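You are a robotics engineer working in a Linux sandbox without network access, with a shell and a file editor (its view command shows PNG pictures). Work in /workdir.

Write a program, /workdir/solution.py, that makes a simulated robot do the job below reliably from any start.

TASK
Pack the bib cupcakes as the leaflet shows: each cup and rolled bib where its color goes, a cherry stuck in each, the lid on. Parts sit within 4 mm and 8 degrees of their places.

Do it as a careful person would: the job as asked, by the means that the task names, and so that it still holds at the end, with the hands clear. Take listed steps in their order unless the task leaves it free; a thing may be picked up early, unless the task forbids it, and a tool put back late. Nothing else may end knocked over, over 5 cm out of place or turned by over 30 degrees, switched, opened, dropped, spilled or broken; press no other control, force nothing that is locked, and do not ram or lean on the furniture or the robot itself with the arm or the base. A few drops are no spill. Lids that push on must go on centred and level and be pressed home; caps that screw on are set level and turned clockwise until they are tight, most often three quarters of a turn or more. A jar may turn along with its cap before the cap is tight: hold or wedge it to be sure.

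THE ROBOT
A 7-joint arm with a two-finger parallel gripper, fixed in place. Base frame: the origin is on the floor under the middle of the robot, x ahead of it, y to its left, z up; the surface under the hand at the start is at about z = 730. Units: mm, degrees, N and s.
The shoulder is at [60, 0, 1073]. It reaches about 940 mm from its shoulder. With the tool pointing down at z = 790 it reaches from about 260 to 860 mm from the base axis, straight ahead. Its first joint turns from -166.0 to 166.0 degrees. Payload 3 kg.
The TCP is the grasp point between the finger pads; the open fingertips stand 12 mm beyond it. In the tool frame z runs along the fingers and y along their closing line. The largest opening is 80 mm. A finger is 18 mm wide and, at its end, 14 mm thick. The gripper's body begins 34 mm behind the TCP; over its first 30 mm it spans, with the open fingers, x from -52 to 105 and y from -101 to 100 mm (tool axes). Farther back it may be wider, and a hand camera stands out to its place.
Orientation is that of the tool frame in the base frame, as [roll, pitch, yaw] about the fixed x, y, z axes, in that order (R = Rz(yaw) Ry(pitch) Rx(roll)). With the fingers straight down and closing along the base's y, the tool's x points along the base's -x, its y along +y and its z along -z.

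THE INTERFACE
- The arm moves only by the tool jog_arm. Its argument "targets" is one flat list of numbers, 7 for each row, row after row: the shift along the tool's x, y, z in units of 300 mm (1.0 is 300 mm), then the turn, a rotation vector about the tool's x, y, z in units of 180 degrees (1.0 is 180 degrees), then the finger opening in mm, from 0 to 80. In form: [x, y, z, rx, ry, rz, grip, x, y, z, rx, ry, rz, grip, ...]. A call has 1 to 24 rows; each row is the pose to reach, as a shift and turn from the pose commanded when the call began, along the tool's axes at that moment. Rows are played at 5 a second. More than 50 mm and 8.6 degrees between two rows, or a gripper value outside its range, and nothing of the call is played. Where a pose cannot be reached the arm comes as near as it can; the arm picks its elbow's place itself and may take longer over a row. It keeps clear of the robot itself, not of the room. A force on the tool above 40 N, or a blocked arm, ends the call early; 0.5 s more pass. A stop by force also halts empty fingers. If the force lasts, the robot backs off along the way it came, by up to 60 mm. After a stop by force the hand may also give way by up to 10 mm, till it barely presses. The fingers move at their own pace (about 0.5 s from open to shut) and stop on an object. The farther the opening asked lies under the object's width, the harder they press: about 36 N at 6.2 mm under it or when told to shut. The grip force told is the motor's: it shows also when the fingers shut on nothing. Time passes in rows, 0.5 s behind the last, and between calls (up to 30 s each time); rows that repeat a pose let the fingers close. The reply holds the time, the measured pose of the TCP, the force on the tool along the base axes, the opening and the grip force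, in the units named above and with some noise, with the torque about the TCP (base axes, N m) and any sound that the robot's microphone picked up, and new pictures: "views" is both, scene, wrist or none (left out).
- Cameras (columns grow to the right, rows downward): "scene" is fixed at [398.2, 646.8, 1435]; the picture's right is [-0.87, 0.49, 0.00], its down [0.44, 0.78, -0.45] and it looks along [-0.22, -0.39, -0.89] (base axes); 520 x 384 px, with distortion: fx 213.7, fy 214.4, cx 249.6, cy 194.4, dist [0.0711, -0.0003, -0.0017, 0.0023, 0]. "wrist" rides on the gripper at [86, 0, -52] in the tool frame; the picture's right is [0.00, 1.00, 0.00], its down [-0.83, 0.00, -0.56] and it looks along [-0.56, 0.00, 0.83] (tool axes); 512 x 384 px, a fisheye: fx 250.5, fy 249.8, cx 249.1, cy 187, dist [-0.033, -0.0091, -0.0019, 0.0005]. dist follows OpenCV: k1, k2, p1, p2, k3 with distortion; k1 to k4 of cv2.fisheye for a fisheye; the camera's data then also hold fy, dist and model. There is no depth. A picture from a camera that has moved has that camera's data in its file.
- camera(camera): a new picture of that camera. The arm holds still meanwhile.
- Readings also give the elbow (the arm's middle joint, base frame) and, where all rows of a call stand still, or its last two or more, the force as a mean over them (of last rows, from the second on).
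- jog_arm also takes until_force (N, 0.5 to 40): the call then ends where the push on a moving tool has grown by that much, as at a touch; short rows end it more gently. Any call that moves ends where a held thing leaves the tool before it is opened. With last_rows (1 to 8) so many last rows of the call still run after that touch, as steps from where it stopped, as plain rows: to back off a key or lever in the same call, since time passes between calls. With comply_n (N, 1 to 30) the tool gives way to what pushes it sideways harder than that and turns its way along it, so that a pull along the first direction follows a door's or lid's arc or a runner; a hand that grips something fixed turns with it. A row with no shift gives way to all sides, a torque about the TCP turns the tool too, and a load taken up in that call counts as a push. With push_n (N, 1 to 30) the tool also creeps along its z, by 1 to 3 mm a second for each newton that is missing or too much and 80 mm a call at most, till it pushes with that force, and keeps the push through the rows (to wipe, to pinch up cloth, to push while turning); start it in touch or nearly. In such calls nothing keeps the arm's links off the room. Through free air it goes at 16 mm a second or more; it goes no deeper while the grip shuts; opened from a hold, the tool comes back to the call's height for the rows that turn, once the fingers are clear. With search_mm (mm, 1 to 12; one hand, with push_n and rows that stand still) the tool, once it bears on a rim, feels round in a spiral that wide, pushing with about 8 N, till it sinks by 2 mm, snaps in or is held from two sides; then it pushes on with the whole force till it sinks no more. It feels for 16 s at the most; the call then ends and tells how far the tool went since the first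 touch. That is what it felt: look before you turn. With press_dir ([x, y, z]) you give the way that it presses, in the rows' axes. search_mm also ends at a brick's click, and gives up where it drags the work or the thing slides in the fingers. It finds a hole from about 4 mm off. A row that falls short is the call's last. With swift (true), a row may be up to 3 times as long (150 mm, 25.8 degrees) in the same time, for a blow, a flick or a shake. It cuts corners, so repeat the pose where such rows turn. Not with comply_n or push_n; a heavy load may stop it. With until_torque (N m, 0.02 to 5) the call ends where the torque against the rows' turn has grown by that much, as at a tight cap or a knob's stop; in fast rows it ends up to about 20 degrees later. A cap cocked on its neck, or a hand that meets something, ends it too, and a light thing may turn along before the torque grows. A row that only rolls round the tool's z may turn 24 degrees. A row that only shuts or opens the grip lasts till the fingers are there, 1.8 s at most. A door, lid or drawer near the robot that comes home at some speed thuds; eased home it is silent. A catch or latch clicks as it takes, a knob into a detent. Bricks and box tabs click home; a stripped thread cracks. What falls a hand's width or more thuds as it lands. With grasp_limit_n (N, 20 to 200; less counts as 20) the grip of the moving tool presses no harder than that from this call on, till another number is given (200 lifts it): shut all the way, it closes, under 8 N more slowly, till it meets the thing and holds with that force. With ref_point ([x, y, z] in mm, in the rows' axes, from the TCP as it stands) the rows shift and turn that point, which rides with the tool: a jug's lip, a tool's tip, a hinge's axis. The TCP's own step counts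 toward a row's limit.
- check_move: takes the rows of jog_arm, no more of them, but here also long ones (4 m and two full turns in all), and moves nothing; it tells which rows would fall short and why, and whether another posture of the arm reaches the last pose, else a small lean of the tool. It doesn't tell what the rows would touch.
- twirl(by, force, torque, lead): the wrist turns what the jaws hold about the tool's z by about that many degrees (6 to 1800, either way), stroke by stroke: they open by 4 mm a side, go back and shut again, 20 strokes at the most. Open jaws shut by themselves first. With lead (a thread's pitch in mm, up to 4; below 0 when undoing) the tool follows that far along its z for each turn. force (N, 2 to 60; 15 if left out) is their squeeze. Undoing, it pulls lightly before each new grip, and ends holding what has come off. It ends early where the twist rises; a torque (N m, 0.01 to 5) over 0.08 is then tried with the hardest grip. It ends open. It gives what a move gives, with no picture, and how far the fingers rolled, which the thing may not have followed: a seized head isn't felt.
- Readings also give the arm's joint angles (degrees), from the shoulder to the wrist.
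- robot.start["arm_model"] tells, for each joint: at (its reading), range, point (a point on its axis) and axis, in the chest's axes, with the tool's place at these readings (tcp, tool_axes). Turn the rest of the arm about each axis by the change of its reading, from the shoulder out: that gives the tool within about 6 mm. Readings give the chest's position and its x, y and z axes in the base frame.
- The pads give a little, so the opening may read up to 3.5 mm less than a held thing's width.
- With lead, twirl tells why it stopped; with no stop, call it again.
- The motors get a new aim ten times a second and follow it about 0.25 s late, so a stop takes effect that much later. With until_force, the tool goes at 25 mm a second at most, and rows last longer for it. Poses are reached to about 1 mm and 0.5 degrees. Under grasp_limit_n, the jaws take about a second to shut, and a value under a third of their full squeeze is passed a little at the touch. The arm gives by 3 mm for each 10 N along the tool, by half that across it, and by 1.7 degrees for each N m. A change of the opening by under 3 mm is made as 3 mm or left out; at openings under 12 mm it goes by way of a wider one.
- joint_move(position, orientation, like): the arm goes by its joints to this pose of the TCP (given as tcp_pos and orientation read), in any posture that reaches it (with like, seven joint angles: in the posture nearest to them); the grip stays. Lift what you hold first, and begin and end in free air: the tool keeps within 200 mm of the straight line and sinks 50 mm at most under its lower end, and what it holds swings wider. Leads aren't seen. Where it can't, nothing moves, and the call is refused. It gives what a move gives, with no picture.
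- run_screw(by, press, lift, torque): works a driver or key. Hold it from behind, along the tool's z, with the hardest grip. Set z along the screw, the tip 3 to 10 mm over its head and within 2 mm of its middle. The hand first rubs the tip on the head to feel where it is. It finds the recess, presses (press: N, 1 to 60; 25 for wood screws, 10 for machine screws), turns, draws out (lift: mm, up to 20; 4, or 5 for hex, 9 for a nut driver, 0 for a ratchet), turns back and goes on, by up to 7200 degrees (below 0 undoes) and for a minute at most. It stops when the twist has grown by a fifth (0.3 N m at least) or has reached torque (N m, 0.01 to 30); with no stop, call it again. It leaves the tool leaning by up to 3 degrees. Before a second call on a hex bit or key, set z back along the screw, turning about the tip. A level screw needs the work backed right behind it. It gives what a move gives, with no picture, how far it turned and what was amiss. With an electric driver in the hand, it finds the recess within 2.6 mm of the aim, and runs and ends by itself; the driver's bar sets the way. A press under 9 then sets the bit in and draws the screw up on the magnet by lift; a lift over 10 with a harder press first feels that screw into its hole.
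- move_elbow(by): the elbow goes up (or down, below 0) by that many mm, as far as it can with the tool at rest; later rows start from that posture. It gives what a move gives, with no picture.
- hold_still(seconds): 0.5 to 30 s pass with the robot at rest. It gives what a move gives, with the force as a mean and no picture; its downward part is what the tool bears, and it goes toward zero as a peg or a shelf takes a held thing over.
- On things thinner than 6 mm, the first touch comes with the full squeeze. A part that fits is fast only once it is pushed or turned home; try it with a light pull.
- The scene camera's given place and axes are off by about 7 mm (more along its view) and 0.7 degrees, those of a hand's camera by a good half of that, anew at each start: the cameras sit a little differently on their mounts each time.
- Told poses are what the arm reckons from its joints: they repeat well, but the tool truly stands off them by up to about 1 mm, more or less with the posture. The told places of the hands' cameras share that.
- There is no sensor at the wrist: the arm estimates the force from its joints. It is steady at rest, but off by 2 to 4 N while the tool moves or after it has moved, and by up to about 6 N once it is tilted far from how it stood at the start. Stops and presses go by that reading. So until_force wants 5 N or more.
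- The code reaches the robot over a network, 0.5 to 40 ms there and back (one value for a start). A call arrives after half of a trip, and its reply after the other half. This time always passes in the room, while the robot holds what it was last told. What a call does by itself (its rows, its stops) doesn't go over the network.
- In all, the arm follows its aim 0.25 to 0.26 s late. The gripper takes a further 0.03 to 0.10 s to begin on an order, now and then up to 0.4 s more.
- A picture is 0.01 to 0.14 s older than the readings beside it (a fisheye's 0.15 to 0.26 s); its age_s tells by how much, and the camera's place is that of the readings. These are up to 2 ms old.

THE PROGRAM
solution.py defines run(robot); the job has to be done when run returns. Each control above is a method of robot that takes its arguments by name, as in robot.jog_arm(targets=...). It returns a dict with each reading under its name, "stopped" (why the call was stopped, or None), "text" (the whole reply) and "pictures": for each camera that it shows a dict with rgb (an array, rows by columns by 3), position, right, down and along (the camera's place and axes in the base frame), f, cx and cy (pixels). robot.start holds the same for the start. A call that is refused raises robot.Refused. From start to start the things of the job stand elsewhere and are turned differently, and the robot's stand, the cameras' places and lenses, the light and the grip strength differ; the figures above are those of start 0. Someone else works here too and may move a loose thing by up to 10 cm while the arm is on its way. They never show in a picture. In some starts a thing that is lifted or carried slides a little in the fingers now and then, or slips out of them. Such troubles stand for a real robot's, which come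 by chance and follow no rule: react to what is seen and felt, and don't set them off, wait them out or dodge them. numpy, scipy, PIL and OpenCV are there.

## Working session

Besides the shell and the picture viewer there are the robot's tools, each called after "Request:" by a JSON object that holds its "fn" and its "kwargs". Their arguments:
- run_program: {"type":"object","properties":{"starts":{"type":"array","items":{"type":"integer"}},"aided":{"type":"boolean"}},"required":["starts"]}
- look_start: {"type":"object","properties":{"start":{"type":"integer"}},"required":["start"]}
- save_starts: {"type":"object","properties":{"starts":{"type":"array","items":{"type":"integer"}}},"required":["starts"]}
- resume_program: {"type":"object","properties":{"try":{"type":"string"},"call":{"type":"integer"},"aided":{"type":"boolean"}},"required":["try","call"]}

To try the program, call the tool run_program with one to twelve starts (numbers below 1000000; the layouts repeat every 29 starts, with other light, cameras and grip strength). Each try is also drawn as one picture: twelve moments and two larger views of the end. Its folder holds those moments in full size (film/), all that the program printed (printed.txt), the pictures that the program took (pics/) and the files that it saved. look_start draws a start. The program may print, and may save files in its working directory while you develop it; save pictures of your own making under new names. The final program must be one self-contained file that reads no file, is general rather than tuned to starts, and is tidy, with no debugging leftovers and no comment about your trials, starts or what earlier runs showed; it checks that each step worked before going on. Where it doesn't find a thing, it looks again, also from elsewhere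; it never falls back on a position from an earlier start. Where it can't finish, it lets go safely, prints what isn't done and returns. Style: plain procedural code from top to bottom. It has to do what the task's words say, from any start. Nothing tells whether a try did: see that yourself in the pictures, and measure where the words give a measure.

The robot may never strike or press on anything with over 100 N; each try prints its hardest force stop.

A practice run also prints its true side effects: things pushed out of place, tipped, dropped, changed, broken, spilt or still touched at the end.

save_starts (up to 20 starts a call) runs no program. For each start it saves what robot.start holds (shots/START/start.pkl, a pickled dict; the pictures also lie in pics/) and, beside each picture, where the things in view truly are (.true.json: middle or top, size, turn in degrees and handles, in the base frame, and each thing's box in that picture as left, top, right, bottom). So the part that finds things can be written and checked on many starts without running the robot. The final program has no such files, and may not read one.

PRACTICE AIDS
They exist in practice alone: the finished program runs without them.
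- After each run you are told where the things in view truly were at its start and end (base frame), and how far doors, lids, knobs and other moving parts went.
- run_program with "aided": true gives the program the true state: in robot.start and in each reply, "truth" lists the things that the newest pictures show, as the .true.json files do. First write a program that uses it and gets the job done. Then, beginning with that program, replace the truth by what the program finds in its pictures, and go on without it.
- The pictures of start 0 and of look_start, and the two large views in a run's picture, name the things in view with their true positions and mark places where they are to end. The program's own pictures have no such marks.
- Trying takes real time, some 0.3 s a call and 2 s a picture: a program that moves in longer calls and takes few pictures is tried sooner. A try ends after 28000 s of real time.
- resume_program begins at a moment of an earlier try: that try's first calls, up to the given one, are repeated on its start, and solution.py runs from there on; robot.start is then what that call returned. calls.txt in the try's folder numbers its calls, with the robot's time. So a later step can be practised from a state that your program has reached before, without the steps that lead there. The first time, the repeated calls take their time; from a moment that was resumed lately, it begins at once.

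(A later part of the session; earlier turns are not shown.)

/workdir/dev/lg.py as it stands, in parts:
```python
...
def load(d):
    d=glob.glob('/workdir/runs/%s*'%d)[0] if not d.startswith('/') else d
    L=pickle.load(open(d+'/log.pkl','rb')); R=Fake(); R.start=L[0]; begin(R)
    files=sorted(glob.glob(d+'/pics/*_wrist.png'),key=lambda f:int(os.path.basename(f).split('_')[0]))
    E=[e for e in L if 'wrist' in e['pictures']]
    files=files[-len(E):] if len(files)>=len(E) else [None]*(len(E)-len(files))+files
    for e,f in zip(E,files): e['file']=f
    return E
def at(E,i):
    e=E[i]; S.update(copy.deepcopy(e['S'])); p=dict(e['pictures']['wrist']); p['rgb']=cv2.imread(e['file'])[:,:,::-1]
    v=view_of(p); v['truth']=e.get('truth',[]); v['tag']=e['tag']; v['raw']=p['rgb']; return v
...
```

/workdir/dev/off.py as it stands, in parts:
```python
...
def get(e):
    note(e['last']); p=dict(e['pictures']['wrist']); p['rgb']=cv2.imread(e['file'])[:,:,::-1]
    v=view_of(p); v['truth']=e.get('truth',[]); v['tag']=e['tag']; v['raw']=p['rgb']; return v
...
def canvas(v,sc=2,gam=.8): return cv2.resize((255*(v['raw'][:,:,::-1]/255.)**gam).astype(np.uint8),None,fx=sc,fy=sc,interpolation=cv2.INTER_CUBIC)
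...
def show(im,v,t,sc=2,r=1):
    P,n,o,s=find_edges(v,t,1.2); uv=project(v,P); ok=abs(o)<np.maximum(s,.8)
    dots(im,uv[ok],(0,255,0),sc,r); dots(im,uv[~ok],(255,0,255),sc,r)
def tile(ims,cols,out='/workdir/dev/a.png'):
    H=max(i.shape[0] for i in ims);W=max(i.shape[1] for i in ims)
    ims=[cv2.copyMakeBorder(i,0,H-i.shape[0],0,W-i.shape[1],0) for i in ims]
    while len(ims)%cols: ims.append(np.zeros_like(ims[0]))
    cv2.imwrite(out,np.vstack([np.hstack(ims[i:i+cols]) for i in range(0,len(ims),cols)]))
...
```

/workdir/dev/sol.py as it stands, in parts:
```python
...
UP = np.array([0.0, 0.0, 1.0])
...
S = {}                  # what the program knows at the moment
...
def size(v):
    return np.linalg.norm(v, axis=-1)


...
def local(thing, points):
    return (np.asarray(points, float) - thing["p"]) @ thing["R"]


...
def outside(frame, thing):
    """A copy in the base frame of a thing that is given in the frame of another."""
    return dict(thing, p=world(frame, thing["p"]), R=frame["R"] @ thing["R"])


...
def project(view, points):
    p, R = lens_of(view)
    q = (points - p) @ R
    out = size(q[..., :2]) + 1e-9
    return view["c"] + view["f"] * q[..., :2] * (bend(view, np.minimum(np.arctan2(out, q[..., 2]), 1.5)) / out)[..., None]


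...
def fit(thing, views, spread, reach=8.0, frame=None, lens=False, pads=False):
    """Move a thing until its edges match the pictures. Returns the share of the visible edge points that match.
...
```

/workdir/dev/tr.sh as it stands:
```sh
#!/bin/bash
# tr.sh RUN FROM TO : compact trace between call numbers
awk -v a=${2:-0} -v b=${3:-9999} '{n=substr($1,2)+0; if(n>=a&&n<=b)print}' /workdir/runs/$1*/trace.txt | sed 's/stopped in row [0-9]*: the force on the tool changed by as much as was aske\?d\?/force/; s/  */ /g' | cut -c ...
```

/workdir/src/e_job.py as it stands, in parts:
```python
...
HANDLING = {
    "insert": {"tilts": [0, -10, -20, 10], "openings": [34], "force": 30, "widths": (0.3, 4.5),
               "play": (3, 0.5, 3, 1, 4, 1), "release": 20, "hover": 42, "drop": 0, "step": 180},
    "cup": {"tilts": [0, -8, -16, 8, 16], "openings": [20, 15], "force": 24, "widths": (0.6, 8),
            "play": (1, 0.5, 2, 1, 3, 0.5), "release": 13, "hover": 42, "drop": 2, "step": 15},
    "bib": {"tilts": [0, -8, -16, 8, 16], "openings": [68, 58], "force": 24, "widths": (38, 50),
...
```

```bash
cd /workdir/dev; cp -r ../src src_ctx6; grep -n "took cherry" ../runs/032_start203/trace.txt | head; N=$(grep "took cherry" ../runs/032_start203/trace.txt | head -1 | sed 's/^c\([0-9]*\).*/\1/'); ./tr.sh 032_start203 $((N-12)) 9999 190 | grep -v 'fit box\|: elbow' | head -150
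```

```text
92:c201 p51 : took cherry pose [662. 500. 856. 105.   0.   0.] w 16.3 j [ 39.  60.   2.  57.  -1.  63. -65.]
109:c232 p60 : took cherry pose [743. 417. 856. 105.  15.  -0.] w 16.3 j [ 20.  63.  16.  54.   1.  60. -78.]
124:c267 p70 : took cherry pose [700. 328. 837. 154. -39.   0.] w 16.7 j [ 44.  43. -16.  98. -51.  29. -76.]
174:c352 p91 : took cherry pose [705. 326. 836. 164. -33.   0.] w 16.7 j [ 27.  42.   0.  98. -58.  27. -86.]
c192 p49 : tray [('cherry', 0.89), ('cherry', 0.89), ('cherry*', 0.33), ('cherry*', 0.34)]
c194 p50 take/check_near: fit cherry 0.81 err [ 0.6 -0.2 -0.2] lean 0.0/3
c194 p50 take/check_near: fit tray 0.73 err [1.6 0.2 0. ] yaw 0.0 lean 0.0/0
c199 p51 take/lifts_tray: fit tray 0.71 err [ 1.3 -0.1 0. ] yaw 0.0 lean 0.0/0
c201 p51 : took cherry pose [662. 500. 856. 105. 0. 0.] w 16.3 j [ 39. 60. 2. 57. -1. 63. -65.]
c202 p52 : load [-4.5 0.1 4.7] [-0.02, -0.04, -1.0] w 16.3 err [-0.7 4.1 -2.1] lean 2.7/4 0.36 0.92 7
c204 p53 bring: load [-4.5 -0.1 4.7] [-0.02, -0.05, -1.0] w 16.3 err [-0.3 3.4 -2.9] lean 0.5/3 0.75 0.75 1
c206 p53 bring/lower: STOP force [432.7 459.4 829.2] F [-0.4 -0.1 0.5] w 16.3
c207 p53 bring: JAM pose [432.3 458.2 839.1 106.8 1.4 -2.9] dz 30.9 j [ 48. 26. 3. 121. -4. 30. -53.]
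c209 p54 bring: load [-3.5 -0.2 3.9] [-0.03, -0.07, -1.0] w 16.3 err [-0.8 2.8 -2.1] lean 1.0/3 0.71 0.8 3
c211 p54 bring: seated pose [431.7 460.1 807.3 106.7 1.9 -3.9] dz -0.1 j [ 48. 30. 3. 121. -5. 25. -52.]
c218 p56 confirm: examine cherry [429.7 464.3 802.7] err [ 0.7 0.3 -1. ] lean 0.0/3 {'score': 0.93, 'share': 0.81, 'mark': 0.4}
c223 p58 : tray [('cherry', 0.89), ('cherry*', 0.35), ('cherry*', 0.28)]
c225 p59 take/check_near: fit cherry 0.72 err [ 1. -0.8 -0.2] lean 0.0/3
c225 p59 take/check_near: fit tray 0.91 err [0.3 1. 0. ] yaw 0.1 lean 0.0/0
c225 p59 take: plan (array([743.1, 417. , 771.5, 105. , 15. , 0. ]), 34) 4.7s
c230 p60 take/lifts_tray: fit tray 0.95 err [-0. 1.2 0. ] yaw 0.2 lean 0.0/0
c232 p60 : took cherry pose [743. 417. 856. 105. 15. -0.] w 16.3 j [ 20. 63. 16. 54. 1. 60. -78.]
c233 p61 : load [-1.8 0.1 9.8] [-0.04, -0.01, -1.0] w 16.3 err [-1.7 6.8 -7. ] lean 12.9/3 0.4 0.79 37
c235 p62 bring: load [-1.8 0.1 9.9] [-0.04, 0.0, -1.0] w 16.3 err [-0.9 4.8 -8.3] lean 1.0/10 0.68 0.68 1
c237 p62 bring/lower: STOP force [429.7 544.9 826.7] F [-0.2 1.2 -0.1] w 16.3
c238 p62 bring: JAM pose [429.9 544.8 836.9 106.3 2.5 0.3] dz 23.4 j [ 44. 37. 13. 103. -8. 40. -46.]
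c240 p63 bring: load [-1. -0.4 12.8] [-0.03, -0.01, -1.0] w 16.3 err [ -1.9 5. -11.8] lean 0.8/18 0.76 0.76 3
c242 p63 bring: seated pose [428. 544.8 816. 106.3 2.1 -0.4] dz -0.4 j [ 44. 39. 12. 103. -10. 37. -45.]
c249 p65 confirm: examine cherry [428.9 546.4 800.5] err [ 1.2 0.4 -0.3] dir -153 lean 68.0/68 {'score': 0.95, 'share': 0.72, 'mark': 0.8}
c249 p65 confirm: TROUBLE the cherry is not in its place
c254 p67 : tray [('cherry*', 0.3), ('cherry*', 0.3), ('cherry*', 0.72)]
c260 p69 : stick err [ 0.4 -0.4 0.1] dir -1 lean 78.0/78
c262 p70 take/check_near: fit cherry 1.00 err [ 1.2 -0.2 0.1] dir -1 lean 78.0/78
c267 p70 : took cherry pose [700. 328. 837. 154. -39. 0.] w 16.7 j [ 44. 43. -16. 98. -51. 29. -76.]
c268 p71 : load [-5.5 0.1 5.8] [-0.61, 0.21, -0.76] w 16.7 err [ 1. -0.3 0.4] dir 0 lean 78.0/79 0.96 0.96 1
c270 p72 bring: load [-5.5 0.5 5.3] [-0.6, 0.23, -0.76] w 16.7 err [-0.8 -0.3 0. ] lean 1.3/2 0.88 0.88 1
c272 p72 bring/lower: STOP force [435.4 544.5 816.5] F [0.9 2.2 3.7] w 16.3
c273 p72 bring: JAM pose [435.3 543.8 825.6 151.6 37.4 14.6] dz 21.2 j [ 28. 56. 27. 76. 10. 75. -108.]
c275 p73 bring: load [-6.2 0. 5.3] [-0.6, 0.26, -0.76] w 16.3 err [-6. 3. -1.9] lean 2.2/27 0.88 0.88 3
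c277 p73 bring/lower: STOP force [436.3 544.5 816.2] F [0.9 1.2 3.5] w 16.3
c278 p73 bring: JAM pose [436.2 544.1 825.3 152.1 37.3 16.2] dz 21.4 j [ 28. 58. 27. 73. 9. 78. -107.]
c280 p74 bring: load [-5.9 -0.4 5.1] [-0.54, 0.26, -0.8] w 16.3 err [-6.4 2.8 -1.9] lean 3.9/27 0.98 0.98 3
c282 p74 bring/lower: STOP force [435.1 545.1 817.1] F [1.9 0.4 3.3] w 16.3
c283 p74 bring: JAM pose [434.6 545. 826.9 151.6 33.2 15.7] dz 22.2 j [ 30. 56. 26. 76. 7. 75. -105.]
c285 p75 bring: load [-5. -0.2 4.1] [-0.53, 0.25, -0.81] w 16.3 err [-5.4 2.3 -2.1] lean 1.2/31 0.9 0.98 3
c287 p75 bring/lower: STOP force [436.6 542.7 816.6] F [1.8 1.2 2.5] w 16.3
c288 p75 bring: JAM pose [436.2 542.8 826.2 151.5 32. 15.7] dz 21.7 j [ 29. 55. 26. 77. 6. 74. -105.]
c290 p76 bring: load [-4.3 -0.2 4.3] [-0.51, 0.25, -0.82] w 16.3 err [-4.5 2.6 -2.4] lean 1.3/32 1.0 1.0 3
c292 p76 bring/lower: STOP force [433. 542.6 817.8] F [0. 1.1 2. ] w 16.3
c293 p76 bring: JAM pose [431.9 541.9 826.4 151.8 31.2 15.5] dz 21.3 j [ 29. 54. 26. 78. 6. 74. -105.]
c295 p77 bring: load [-4.1 0. 3.7] [-0.5, 0.26, -0.83] w 16.3 err [-4.7 2. -1.7] lean 1.0/33 0.98 1.0 3
c297 p77 bring/lower: STOP force [434.3 547.2 817.8] F [0.4 1.9 2.6] w 16.3
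c298 p77 bring: JAM pose [433.7 546.6 827.3 151.7 30.2 15.6] dz 22.6 j [ 30. 55. 26. 77. 5. 74. -104.]
c300 p78 bring: load [-3.6 -0.3 3.5] [-0.49, 0.25, -0.84] w 16.3 err [-3.8 1.6 -2.4] lean 0.6/34 0.98 0.98 3
c302 p78 bring/lower: STOP force [431.2 546. 818.1] F [1.2 1.1 4.1] w 16.3
c303 p78 bring: JAM pose [430.2 545.7 827.2 152.1 29.7 15.4] dz 22.3 j [ 30. 54. 27. 78. 4. 73. -104.]
c305 p79 bring: load [-3.4 -0.5 3.2] [-0.47, 0.25, -0.85] w 16.3 err [-4.1 2.6 -2.7] lean 0.9/35 0.96 0.96 3
c307 p79 bring/lower: STOP force [430.3 546.1 818.2] F [0.9 1.3 4.3] w 16.3
c308 p79 bring: JAM pose [430.2 545.5 827.6 151.4 28.5 15.4] dz 22.7 j [ 30. 54. 26. 79. 4. 72. -102.]
c308 p79 bring: TROUBLE the cherry does not go into its place
c317 p80 recover: fit blue bib 0.31 err [ 7.7 -4.4 -0. ] lean 0.0/0
c321 p82 : tray [('cherry*', 0.3), ('cherry*', 0.3), ('cherry*', 0.76)]
c324 p83 measure_stick: TROUBLE the cherry is not where it was
c334 p86 recover/find_flat: fit lid 0.84 err [ 1.6 1.1 -2. ] yaw 0.0 lean 0.6/0
c334 p86 recover/find_flat: fit lid 0.83 err [ 1.6 1.1 -2. ] yaw 0.0 lean 0.7/0
c334 p86 recover/find_flat: fit lid 0.77 err [ 0.8 -0.1 -0.3] yaw 0.1 lean 0.2/0
c334 p86 recover: find_flat lid [263. 827.9 734.7] err [ 0.8 -0.1 -0.3] yaw 0.1 lean 0.2/0 {'score': 0.99, 'share': 0.77}
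c339 p88 : tray [('cherry*', 0.23), ('cherry*', 0.23), ('cherry*', 0.86)]
c345 p90 : stick err [-0. 0.1 0.1] dir -1 lean 78.0/78
c347 p91 take/check_near: fit cherry 0.91 err [0.4 0.2 0.1] dir -1 lean 78.0/78
c352 p91 : took cherry pose [705. 326. 836. 164. -33. 0.] w 16.7 j [ 27. 42. 0. 98. -58. 27. -86.]
c353 p92 : load [-5. -0.1 7.4] [-0.71, 0.01, -0.71] w 16.7 err [ 0.8 0.3 -0.1] dir -0 lean 78.1/78 0.94 0.94 1
c355 p93 bring: load [-5. 0.3 7.3] [-0.71, 0.01, -0.71] w 16.7 err [-0.2 0.1 -0.1] lean 0.5/1 0.85 0.85 1
c357 p93 bring/lower: STOP force [436.6 544.4 828.2] F [-0.2 1.8 3.4] w 16.7
c358 p93 bring: JAM pose [436.3 544.1 837.8 166.7 44.9 0.8] dz 32.5 j [ 16. 62. 43. 77. 1. 75. -119.]
c360 p94 bring: load [-5.6 0.1 7.6] [-0.66, 0.01, -0.75] w 16.7 err [-2.5 0.2 0.2] lean 3.7/3 0.96 0.96 3
c362 p94 bring/lower: STOP force [437.5 544.2 826.3] F [1.2 1.3 2. ] w 16.7
c363 p94 bring: JAM pose [437.3 544.2 836.8 166.6 41.2 1.1] dz 31.1 j [ 17. 60. 42. 79. -1. 72. -118.]
c365 p95 bring: load [-4.2 0.3 6.8] [-0.76, 0.01, -0.65] w 16.7 err [ 0.1 0.3 -1. ] lean 8.7/14 0.81 0.87 3
c367 p95 bring/lower: STOP force [433.9 545.8 827.6] F [1.2 2.5 3.8] w 16.7
c368 p95 bring: JAM pose [433.3 544.9 836.7 166.9 49.4 0.4] dz 31.9 j [ 16. 65. 44. 75. 3. 78. -120.]
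c370 p96 bring: load [-5.4 0.2 7. ] [-0.76, 0.02, -0.65] w 16.7 err [-1.1 1. -0. ] lean 0.8/5 0.98 0.98 3
c372 p96 bring/lower: STOP force [439. 544.2 824.6] F [0.9 1.6 1.1] w 16.7
c373 p96 bring: JAM pose [438.5 543.6 835.2 166.9 49.6 1.6] dz 31.1 j [ 16. 66. 43. 72. 2. 80. -120.]
c375 p97 bring: load [-6.1 0.5 8. ] [-0.88, 0.02, -0.47] w 16.7 err [-1.3 -0.2 -0.1] lean 12.8/15 0.98 0.98 3
c377 p97 bring/lower: STOP force [437.5 542. 824.9] F [2. 1.5 3.6] w 16.7
c378 p97 bring: JAM pose [436.8 542.1 834. 166.6 62.2 1.1] dz 32.0 j [ 16. 74. 46. 63. 7. 90. -121.]
c380 p98 bring: load [-6.2 0.3 8.2] [-0.89, 0.02, -0.45] w 16.7 err [-1.9 -0.1 -0. ] lean 1.3/2 0.96 0.96 3
c382 p98 bring/lower: STOP force [438.5 547.1 825.2] F [1.4 1.4 2.7] w 16.7
c383 p98 bring: JAM pose [437.7 546.5 835. 166.8 63.1 1.7] dz 33.2 j [ 17. 76. 46. 59. 8. 92. -120.]
c385 p99 bring: load [-6.2 0.5 8.3] [-0.9, 0.02, -0.43] w 16.7 err [-1.3 -0.2 0.4] lean 0.6/2 1.0 1.0 3
c387 p99 bring/lower: STOP force [436.1 544.9 825.4] F [-0.1 2.3 5.2] w 16.7
c388 p99 bring: JAM pose [435.1 544.5 834.5 167. 64.2 1.4] dz 32.8 j [ 17. 76. 46. 60. 8. 92. -120.]
c390 p100 bring: load [-6.2 0.3 7.8] [-0.91, 0.02, -0.42] w 16.7 err [-0.7 0.2 0.2] lean 0.3/1 0.94 0.96 3
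c392 p100 bring/lower: STOP force [435.6 545.2 825.2] F [2.1 1.8 4.2] w 16.7
c393 p100 bring: JAM pose [434.2 545.1 834.9 166.9 65. 1.6] dz 33.5 j [ 17. 76. 46. 59. 8. 93. -120.]
c393 p100 bring: TROUBLE the cherry does not go into its place
c397 p100 recover/put_back: STOP force [704.9 326.3 752.3] F [-0.3 -0.8 0.7] w 16.7
c402 p101 recover: fit blue bib 0.50 err [ 5.8 -0.9 -0. ] lean 0.0/0
c407 p103 : tray [('cherry*', 0.33), ('cherry*', 0.32)]
c411 p105 find_fallen: spots [704. 326.3 735. ] []
c416 p107 find_fallen: spots [739. 177.5 735. ] []
c421 p109 find_fallen: spots [586.4 483.5 735. ] [([368.0, 565.0, 749.0], 0.82), ([776.0, 723.0, 741.0], 0.35)]
c425 p111 find_fallen/examine: TROUBLE the cherry is not where it was
c425 p111 find_fallen/examine: TROUBLE no way to look at the cherry
c429 p113 find_fallen: spots [419.8 93.1 735. ] []
c435 p115 find_fallen: spots [261.7 341.2 735. ] [([386.0, 575.0, 749.0], 0.79)]
c439 p117 find_fallen/examine: TROUBLE the cherry is not where it was
c443 p119 find_fallen: spots [315.1 691.6 735. ] [([382.0, 555.0, 765.0], 0.8), ([241.0, 932.0, 741.0], 0.45)]
c447 p121 find_fallen: examine cherry [380.7 554.6 762.4] err [ 1.5 -0.3 -0.7] dir -127 lean 108.0/108 {'score': 0.76, 'mark': 0.72}
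c452 p123 : stick err [1.8 0.5 0. ] dir -119 lean 111.5/108
c452 p123 : plan None 0.2s
c452 p123 lay_out/take: plan None 1.1s
c452 p123 lay_out/take: TROUBLE no way to take the cherry
c458 p125 : tray [('cherry*', 0.43), ('cherry*', 0.3)]
c462 p127 find_fallen: spots [704. 326.3 735. ] []
c466 p129 find_fallen: spots [739. 177.5 735. ] []
c470 p131 find_fallen: spots [586.4 483.5 735. ] [([360.0, 571.0, 741.0], 0.81)]
c474 p133 find_fallen/examine: TROUBLE the cherry is not where it was
c479 p135 find_fallen: spots [419.8 93.1 735. ] []
c485 p137 find_fallen: spots [261.7 341.2 735. ] [([386.0, 575.0, 749.0], 0.77)]
c489 p139 find_fallen/examine: TROUBLE the cherry is not where it was
c493 p141 find_fallen: spots [315.1 691.6 735. ] [([382.0, 555.0, 765.0], 0.81), ([241.0, 932.0, 741.0], 0.45)]
c497 p143 find_fallen: examine cherry [380.4 554.5 762.7] err [ 1.2 -0.4 -0.4] dir -127 lean 108.0/108 {'score': 0.75, 'mark': 0.68}
c502 p145 : stick err [1. 0.3 0.3] dir -122 lean 111.2/108
c502 p145 : plan None 0.2s
c502 p145 lay_out/take: plan None 1.1s
c502 p145 lay_out/take: TROUBLE no way to take the cherry
c505 p146 recover: fit blue bib 0.60 err [ 3.1 -1.6 -0. ] lean 0.0/0
c512 p149 recover/find_flat: fit lid 0.84 err [ 1.7 0.9 -1.5] yaw 0.0 lean 0.5/0
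c512 p149 recover/find_flat: fit lid 0.84 err [ 1.7 0.9 -1.5] yaw 0.0 lean 0.5/0
c512 p149 recover/find_flat: fit lid 0.82 err [ 1.1 -0. -0.2] yaw 0.1 lean 0.1/0
c512 p149 recover: find_flat lid [263.3 828. 734.8] err [ 1.1 -0. -0.2] yaw 0.1 lean 0.1/0 {'score': 1.0, 'share': 0.82}
c517 p151 : tray [('cherry*', 0.36), ('cherry*', 0.3)]
c521 p153 find_fallen: spots [704. 326.3 735. ] []
c525 p155 find_fallen: spots [739.1 177.2 735. ] []
c529 p157 find_fallen: spots [586.6 483.2 735. ] [([361.0, 571.0, 741.0], 0.82)]
c533 p159 find_fallen/examine: TROUBLE the cherry is not where it was
c538 p161 find_fallen: spots [419.8 92.9 735. ] []
c544 p163 find_fallen: spots [261.9 341.1 735. ] [([385.0, 577.0, 749.0], 0.81)]
c548 p165 find_fallen/examine: TROUBLE the cherry is not where it was
c552 p167 find_fallen: spots [315.4 691.5 735. ] [([381.0, 557.0, 765.0], 0.8), ([241.0, 931.0, 741.0], 0.46)]
c556 p169 find_fallen: examine cherry [380.7 554.6 763. ] err [ 1.5 -0.3 -0. ] dir -127 lean 108.0/108 {'score': 0.75, 'mark': 0.72}
c561 p171 : stick err [0.9 0.6 0.6] dir -122 lean 110.9/108
c561 p171 : plan None 0.2s
c561 p171 lay_out/take: plan None 1.2s
c561 p171 lay_out/take: TROUBLE no way to take the cherry
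c567 p173 : tray [('cherry*', 0.34), ('cherry*', 0.33)]
c571 p175 find_fallen: spots [704. 326.3 735. ] []
c575 p177 find_fallen: spots [739.1 177.2 735. ] []
c579 p179 find_fallen: spots [586.6 483.2 735. ] [([361.0, 571.0, 741.0], 0.84)]
c583 p181 find_fallen/examine: TROUBLE the cherry is not where it was
c588 p183 find_fallen: spots [419.8 92.9 735. ] []
c594 p185 find_fallen: spots [261.9 341.1 735. ] [([385.0, 575.0, 749.0], 0.79)]
```

```bash
cd /workdir/dev; python lg.py 032_start203 3 1.2 0 48 49 51 52 61 65
```

```text
(no output)
```

View /workdir/dev/a.png

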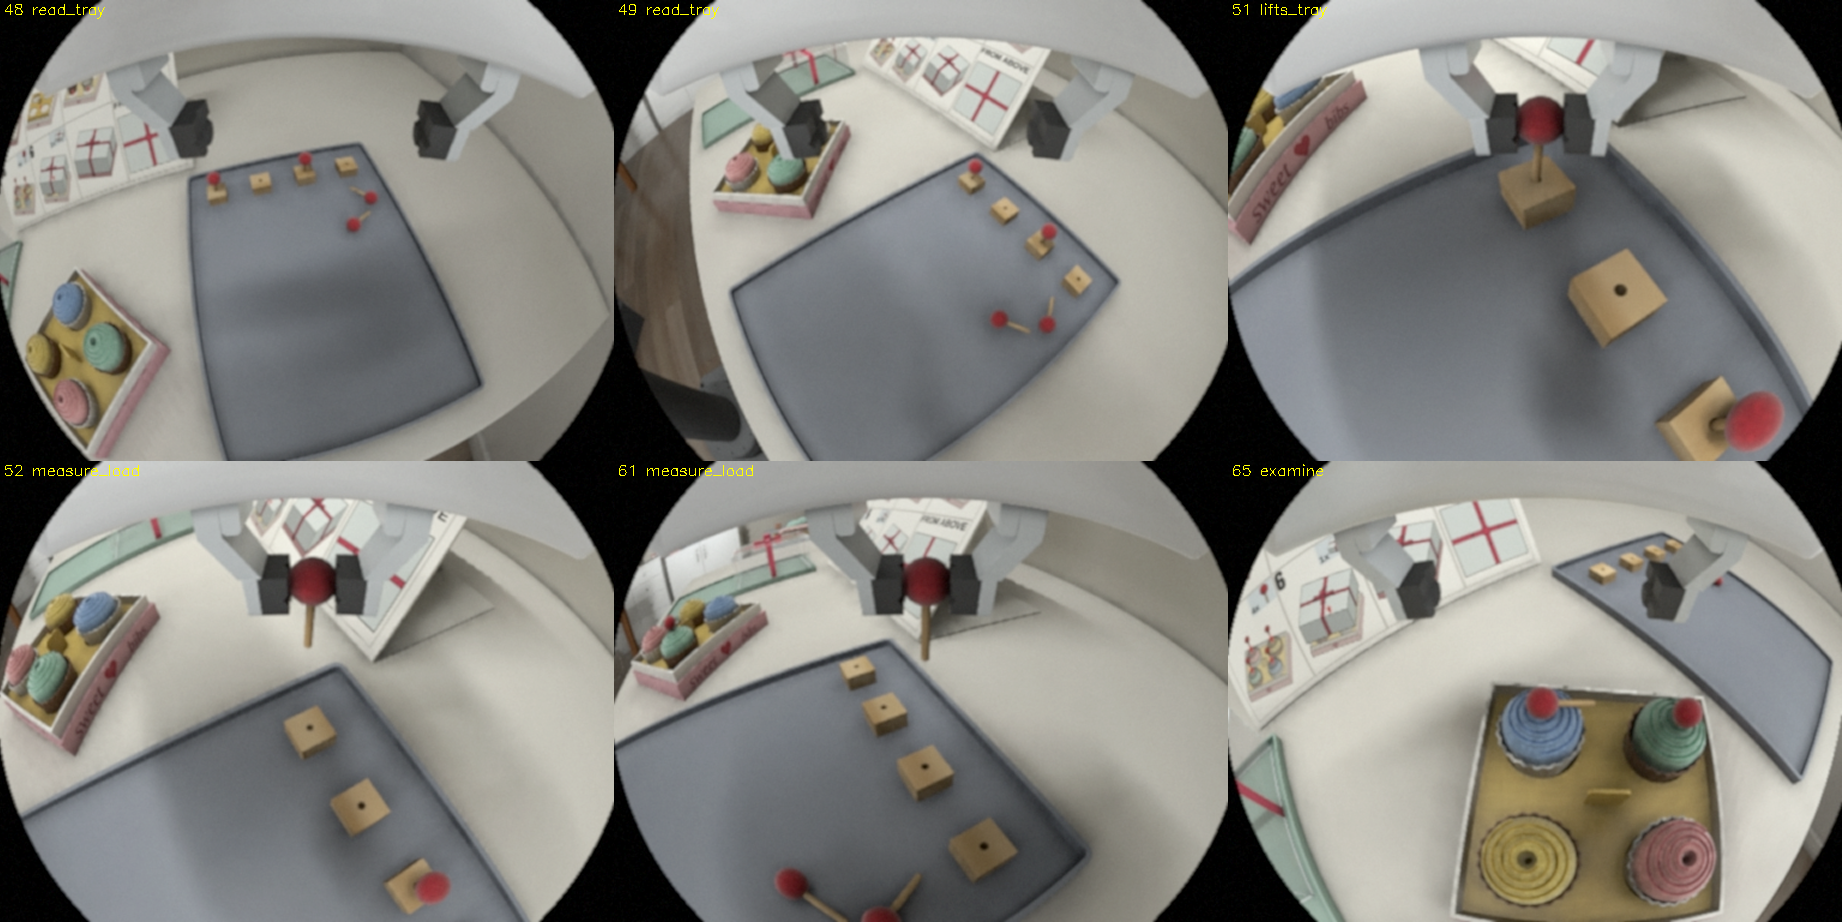

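```bash
cd /workdir/dev; cat q22.py; cat off.py; python - <<'E'
from lg import *
L=pickle.load(open('/workdir/runs/032_start203/log.pkl','rb'))
for c in (255,322,408):
    print(c,[(t['p'].round(),t.get('packed') and 1,round(float(t.get('score',0)),2),round(float(t.get('share',0)),2)) for t in L[c]['S']['things'] if t['kind']=='cherry'])
for c in (199,202,230,233):
    e=L[c]; print(c,e['tag'],e['tcp_pos'],e['S']['load'] and e['S']['load']['p'],[ (x['centre'],x['tilt'],x['yaw']) for x in e.get('truth',[]) if 'cherry' in x['name']])
E
```

```text
# replay measure_load on logged pictures, from the load as gripped
from lg import *
import sol
res={}
for run in sys.argv[1:]:
    E=load(run); prev=None
    for i,e in enumerate(E):
        if e['tag'].endswith('measure_load'):
            v=at(E,i)
            if E[i-1]['tag'].endswith('measure_load'):
                if S['load']['kind']!='cherry' or E[i-1]['tag']!='measure_load': continue
                S['load']=prev
            sol.look=lambda: v
            n=[]; f0=sol.fit
            def f(*a,**k): q=f0(*a,**k); n.append(q); return q
            sol.fit=f; measure_load(); sol.fit=f0; prev=S['load']
            t=outside(v['tool'],S['load']); mid=world(t,UP*{'insert':24,'lid':48,'cup':19,'bib':28,'cherry':-12.7}[t['kind']])
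            x=min([x for x in v['truth'] if KIND.get(x['name'])==t['kind']],key=lambda x:size(x['centre']-mid))
            d=(mid-x['centre'])
            res.setdefault(t['kind'],[]).append('%.2f%s:%.1f,%.1f,%.0f/%d'%(n[0],'*'*(len(n)>1),size(d[:2]),d[2],lean(t),x['tilt']))
for k in sorted(res): print(k,*res[k])
# offline helpers: load recorded runs as views
import sys,os,glob,pickle,json,time,numpy as np,cv2
np.set_printoptions(suppress=True,precision=1,linewidth=170)
src=''.join(open(f).read() for f in sorted(glob.glob('/workdir/src/*.py'))); open('/workdir/dev/sol.py','w').write(src)
sys.path.insert(0,'/workdir/dev')
import sol; from sol import *
KIND={'cupcake box':'box','card insert':'insert','clear lid':'lid','baking cup':'cup','rolled bib':'bib','felt cherry pick':'cherry','bib tray':'tray','bib cupcake leaflet':'leaflet'}
class Fake: pass
def open_run(d):
    L=pickle.load(open(d+'/log.pkl','rb')); R=Fake(); R.start=L[0]; begin(R)
    files=sorted(glob.glob(d+'/pics/*_wrist.png'),key=lambda f:int(os.path.basename(f).split('_')[0])); E=[]; last=None
    for e in L:
        if 'orientation' in e: last=e
        if 'wrist' in e['pictures']: e['last']=last; e['file']=files[len(E)] if len(E)<len(files) else None; E.append(e)
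    return E
def get(e):
    note(e['last']); p=dict(e['pictures']['wrist']); p['rgb']=cv2.imread(e['file'])[:,:,::-1]
    v=view_of(p); v['truth']=e.get('truth',[]); v['tag']=e['tag']; v['raw']=p['rgb']; return v
def from_truth(t):
    k=KIND.get(t['name']); c=np.array(t['centre'],float); R=rz(t['yaw'])
    if k=='cherry':
        if t['tilt']<20: return make(k,c+UP*12.6,colour='red')
        R=R@turn([t['tilt'],0,0]); return make(k,np.r_[(c+R[:,2]*12.7)[:2],743.7],R,'red')
    if k: return make(k,c-UP*{'box':18,'insert':24,'lid':48,'cup':19,'bib':28,'tray':9,'leaflet':0}[k],R)
def truth(v,k=None): return [x for x in map(from_truth,v['truth']) if x and (k is None or x['kind']==k)]
def canvas(v,sc=2,gam=.8): return cv2.resize((255*(v['raw'][:,:,::-1]/255.)**gam).astype(np.uint8),None,fx=sc,fy=sc,interpolation=cv2.INTER_CUBIC)
def dots(im,uv,col,sc=2,r=0):
    for u in uv:
        x,y=np.round((u+.5)*sc-.5).astype(int); cv2.circle(im,(int(x),int(y)),r,col,-1)
def show(im,v,t,sc=2,r=1):
    P,n,o,s=find_edges(v,t,1.2); uv=project(v,P); ok=abs(o)<np.maximum(s,.8)
    dots(im,uv[ok],(0,255,0),sc,r); dots(im,uv[~ok],(255,0,255),sc,r)
def tile(ims,cols,out='/workdir/dev/a.png'):
    H=max(i.shape[0] for i in ims);W=max(i.shape[1] for i in ims)
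    ims=[cv2.copyMakeBorder(i,0,H-i.shape[0],0,W-i.shape[1],0) for i in ims]
    while len(ims)%cols: ims.append(np.zeros_like(ims[0]))
    cv2.imwrite(out,np.vstack([np.hstack(ims[i:i+cols]) for i in range(0,len(ims),cols)]))
RUNS=sorted(glob.glob('/workdir/runs/01[12]_*'))
CAL=pickle.load(open('/workdir/dev/cal.pkl','rb')) if os.path.exists('/workdir/dev/cal.pkl') else {}
def prep(d,cal=True):
    E=open_run(d)
    if cal: S['lens']=CAL[d].copy(); S['calibrated']=True
    V=[get(e) for e in E]; balance([v for v in V if v['tag']=='survey']); return V
def coloured(v,things):
    for t in things:
        if t['kind'] in('cup','bib'):
            P=world(t,grid([-10,0,10],[-10,0,10],[38 if t['kind']=='cup' else 48])); cs=('white','brown') if t['kind']=='cup' else ('blue','green','yellow','pink')
            t['colour']=max(cs,key=lambda c:sum(sample(shade(w,c)*w['open'],project(w,P)).sum() for w in v))
    return things
255 [(array([429., 464., 803.]), 1, 0.93, 0.81), (array([699., 328., 744.]), None, 0.91, 0.3), (array([748., 327., 744.]), None, 0.89, 0.3), (array([410., 626., 739.]), None, 0.83, 0.72)]
322 [(array([430., 465., 803.]), 1, 0.93, 0.81), (array([705., 327., 744.]), None, 0.91, 0.3), (array([749., 328., 744.]), None, 0.89, 0.3), (array([403., 628., 739.]), None, 0.82, 0.76)]
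408 [(array([430., 465., 803.]), 1, 0.93, 0.81), (array([747., 326., 744.]), None, 0.9, 0.33), (array([709., 326., 744.]), None, 0.89, 0.32)]Traceback (most recent call last):
  File "<stdin>", line 6, in <module>
KeyError: 'tcp_pos'
```

```bash
cd /workdir/dev; cat > q24.py <<'E'
from lg import *
E=load(sys.argv[1]); ims=[]
for i in map(int,sys.argv[2:]):
    v=at(E,i); tool=v['tool']
    ld=S['load'] or next(at(E,i+1) and S['load'] for _ in [0]); v=at(E,i)
    t=outside(tool,ld); sc=8
    x=min([x for x in v['truth'] if 'cherry' in x['name']],key=lambda x:size(x['centre']-t['p']))
    print(i,ld['p'],ld['R'][:,2].round(2).tolist(),'true ball in tool',local(tool,np.array(x['centre'])+UP*12.7),x['tilt'])
    for stage in 0,1:
        if stage:
            q=fit(t,[v],np.array(HANDLING['cherry']['play'])*[0.005,1,1,1,0.005,1],4,tool); print(q,local(tool,t['p']))
        im=canvas(v,sc,.6); show(im,v,t,sc,2)
        u=project(v,t['p']-UP*12)*sc
        ims.append(cv2.getRectSubPix(im,(60*sc,90*sc),(float(u[0]),float(u[1])))[::-1,::-1].copy())
tile(ims,4)
E
python q24.py 032_start203 52 61
```

```text
52 [-0.3 -0.  11.8] [-0.0, 0.0, -1.0] true ball in tool [-0.2  1.   2.5] 4
0.36 [-0.3  0.6 12.6]
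61 [ 2.5 -0.  11.5] [-0.25, 0.0, -0.97] true ball in tool [0.3 0.3 1.7] 3
0.40384615384615385 [ 2.5  0.1 11. ]
```

View /workdir/dev/a.png

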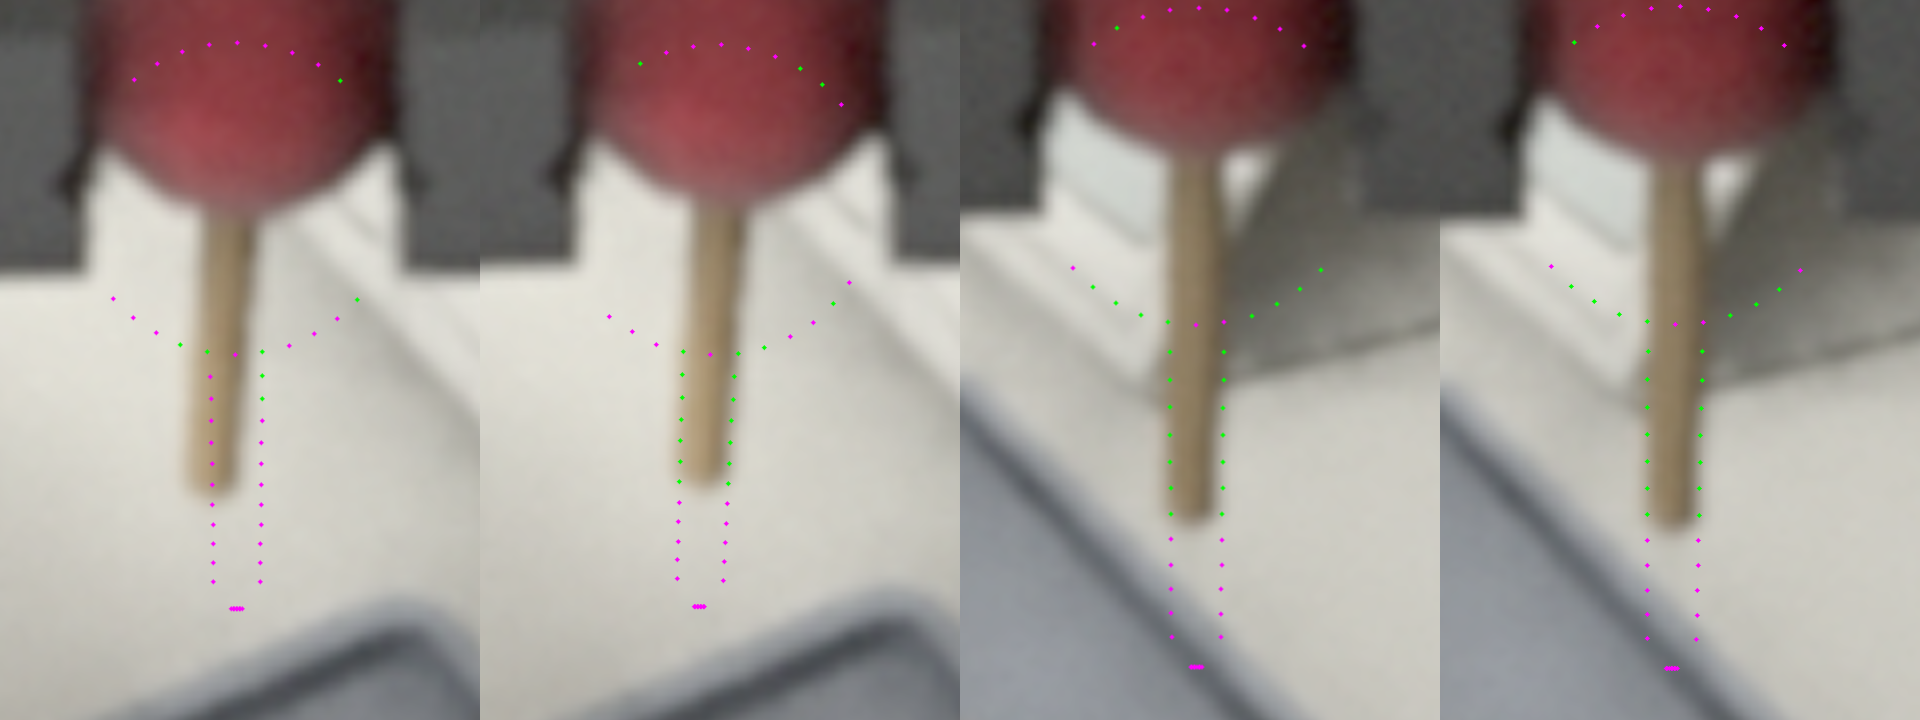

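```bash
cd /workdir/dev; grep -n "lifts_tray\|binds\|check_near: fit tray\|check_near: fit cherry\|took cherry" ../runs/032_start180/trace.txt | cut -c1-170 | head -60; grep -h "lifts_tray" ../runs/032_*/trace.txt | grep -v "^$" | awk '{print $6}' | tr '\n' ' '
```

```text
91:c196 p51 take/check_near: fit cherry 0.83 err [ 0.6  0.8 -0.2] lean 0.0/3
92:c196 p51 take/check_near: fit tray 0.70 err [ 0.9 -0.2  0. ] yaw 0.0 lean 0.0/0
93:c201 p52 take/lifts_tray: fit tray 0.55 err [ 0.9 -0.2  0. ] yaw 0.0 lean 0.0/0
94:c203 p52 : took cherry pose [637. 382. 857. 105.   0.   0.] w 16.2 j [ 41.  40.  -9.  93.   8.  48. -76.]
104:c223 p59 take/check_near: fit cherry 0.83 err [ 0.6  0.6 -0.2] lean 0.0/3
105:c223 p59 take/check_near: fit tray 0.82 err [-0.7  1.6  0. ] yaw -0.0 lean 0.0/0
106:c228 p60 take/lifts_tray: fit tray 0.78 err [-0.6  2.   0. ] yaw -0.0 lean 0.0/0
107:c230 p60 : took cherry pose [595. 423. 857. 105.  -0.  -0.] w 16.2 j [ 34.  38.   5.  96.  -4.  46. -64.]
115:c249 p67 take/check_near: fit cherry 0.83 err [ 0.4  1.2 -0.2] lean 0.0/3
116:c249 p67 take/check_near: fit tray 0.80 err [-0.9  2.   0. ] yaw -0.1 lean 0.0/0
117:c254 p68 take/lifts_tray: fit tray 0.00 err [-0.9  2.   0. ] yaw -0.1 lean 0.0/0
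118:c257 p68 take: TROUBLE the cherry binds in its block
120:c264 p71 take/check_near: fit cherry 0.86 err [ 1.2  0.1 -0.2] lean 0.0/6
121:c264 p71 take/check_near: fit tray 0.75 err [-1.   1.8  0. ] yaw -0.1 lean 0.0/0
122:c269 p72 take/lifts_tray: fit tray 0.00 err [-1.   1.8  0. ] yaw -0.1 lean 0.0/0
123:c272 p72 take: TROUBLE the cherry binds in its block
127:c281 p76 take/check_near: fit cherry 0.86 err [ 1.  -0.3 -0.2] lean 0.0/6
128:c281 p76 take/check_near: fit tray 0.75 err [-1.1  1.9  0. ] yaw -0.1 lean 0.0/0
129:c286 p77 take/lifts_tray: fit tray 0.00 err [-1.1  1.9  0. ] yaw -0.1 lean 0.0/0
130:c289 p77 take: TROUBLE the cherry binds in its block
141:c314 p87 take/check_near: fit cherry 1.00 err [0.7 0.1 0.1] dir -0 lean 78.0/78
142:c319 p87 : took cherry pose [584. 280. 836.  80. -33.   0.] w 16.7 j [ 53.  41. -22.  97.  -9.  68. -41.]
150:c338 p94 take/check_near: fit cherry 0.71 err [ 1.2 -0.7 -0.2] lean 0.0/6
151:c338 p94 take/check_near: fit tray 0.75 err [-1.1  1.9  0. ] yaw -0.1 lean 0.0/0
152:c343 p95 take/lifts_tray: fit tray 0.00 err [-1.1  1.9  0. ] yaw -0.1 lean 0.0/0
153:c346 p95 take: TROUBLE the cherry binds in its block
155:c353 p98 take/check_near: fit cherry 0.81 err [ 0.8 -0.2 -0.2] lean 0.0/6
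156:c353 p98 take/check_near: fit tray 0.80 err [-1.  2.  0.] yaw -0.1 lean 0.0/0
157:c358 p99 take/lifts_tray: fit tray 0.00 err [-1.  2.  0.] yaw -0.1 lean 0.0/0
158:c361 p99 take: TROUBLE the cherry binds in its block
163:c371 p103 take/check_near: fit cherry 0.86 err [ 0.3 -0.5 -0.2] lean 0.0/6
164:c371 p103 take/check_near: fit tray 0.80 err [-1.1  1.6  0. ] yaw 0.1 lean 0.0/0
165:c376 p104 take/lifts_tray: fit tray 0.00 err [-1.1  1.6  0. ] yaw 0.1 lean 0.0/0
166:c379 p104 take: TROUBLE the cherry binds in its block
245:c537 p167 take/check_near: fit cherry 0.83 err [ 0.6 -0.4 -0.2] lean 0.0/6
246:c537 p167 take/check_near: fit tray 0.75 err [-0.9  2.3  0. ] yaw -0.1 lean 0.0/0
247:c542 p168 take/lifts_tray: fit tray 0.00 err [-0.9  2.3  0. ] yaw -0.1 lean 0.0/0
248:c545 p168 take: TROUBLE the cherry binds in its block
250:c552 p171 take/check_near: fit cherry 0.83 err [ 0.7 -0.7 -0.2] lean 0.0/6
251:c552 p171 take/check_near: fit tray 0.80 err [-0.8  2.4  0. ] yaw -0.0 lean 0.0/0
252:c557 p172 take/lifts_tray: fit tray 0.00 err [-0.8  2.4  0. ] yaw -0.0 lean 0.0/0
253:c560 p172 take: TROUBLE the cherry binds in its block
257:c569 p176 take/check_near: fit cherry 0.76 err [ 1.6 -1.  -0.2] lean 0.0/6
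258:c569 p176 take/check_near: fit tray 0.75 err [-0.9  2.7  0. ] yaw -0.1 lean 0.0/0
259:c574 p177 take/lifts_tray: fit tray 0.00 err [-0.9  2.7  0. ] yaw -0.1 lean 0.0/0
260:c577 p177 take: TROUBLE the cherry binds in its block
0.55 0.78 0.00 0.00 0.00 0.00 0.00 0.00 0.00 0.00 0.00 0.75 0.78 0.60 0.71 0.95 0.73 0.85 0.76 
```

```bash
cd /workdir/dev; python lg.py 032_start180 3 1.2 1 60 67 68 71 72 77; python - <<'E'
from lg import *
L=pickle.load(open('/workdir/runs/032_start180/log.pkl','rb'))
for c in list(range(225,230))+list(range(250,258))+list(range(266,272)):
    e=L[c]; print(c,e['tag'],e['call'],e.get('tcp_pos'),e.get('wrist_force'),e.get('gripper_width'),[ (x['name'][:9],x['centre'],x['tilt']) for x in e.get('truth',[]) if 'tray' in x['name']] if e['pictures'] else '')
E
```

```text
225 take jog_arm [595.6, 423.1, 772.3] [0.7, 2.1, -1.0] 32.9 
226 take jog_arm [595.5, 423.1, 772.2] [0.4, 2.2, -1.1] 16.2 
227 take/lifts_tray jog_arm [595.7, 423.4, 781.5] [0.1, 1.9, -2.2] 16.2 
228 take/lifts_tray camera None None None [('bib tray', [520.0, 308.0, 739.0], 0)]
229 take jog_arm [595.7, 423.3, 797.5] [0.7, 3.8, -1.5] 16.2 
250 take jog_arm [676.9, 342.0, 833.3] [0.8, 1.8, -0.4] 33.0 
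251 take jog_arm [677.4, 342.2, 771.6] [0.0, 1.8, 0.6] 33.0 
252 take jog_arm [677.4, 342.3, 771.8] [0.1, 1.8, 0.5] 16.2 
253 take/lifts_tray jog_arm [676.9, 342.1, 781.9] [0.9, 2.0, -1.3] 16.2 
254 take/lifts_tray camera None None None [('bib tray', [520.0, 308.0, 739.0], 0)]
255 take jog_arm [677.3, 341.7, 771.7] [-0.1, 1.5, -1.6] 16.2 
256 take jog_arm [677.3, 342.0, 771.7] [0.9, 0.4, -1.2] 34.2 
257 take jog_arm [676.6, 341.6, 833.7] [1.0, 0.4, -0.2] 34.2 
266 take jog_arm [677.3, 340.0, 771.7] [0.4, 1.6, -0.9] 34.2 
267 take jog_arm [677.3, 340.0, 771.6] [0.6, 1.5, -1.2] 16.2 
268 take/lifts_tray jog_arm [677.0, 338.9, 781.0] [0.3, 1.5, -3.6] 16.2 
269 take/lifts_tray camera None None None [('bib tray', [520.0, 308.0, 739.0], 0)]
270 take jog_arm [677.7, 340.5, 772.1] [-0.2, 2.3, -2.8] 16.1 
271 take jog_arm [677.7, 340.5, 772.1] [-0.4, 2.5, -2.7] 34.2 
```

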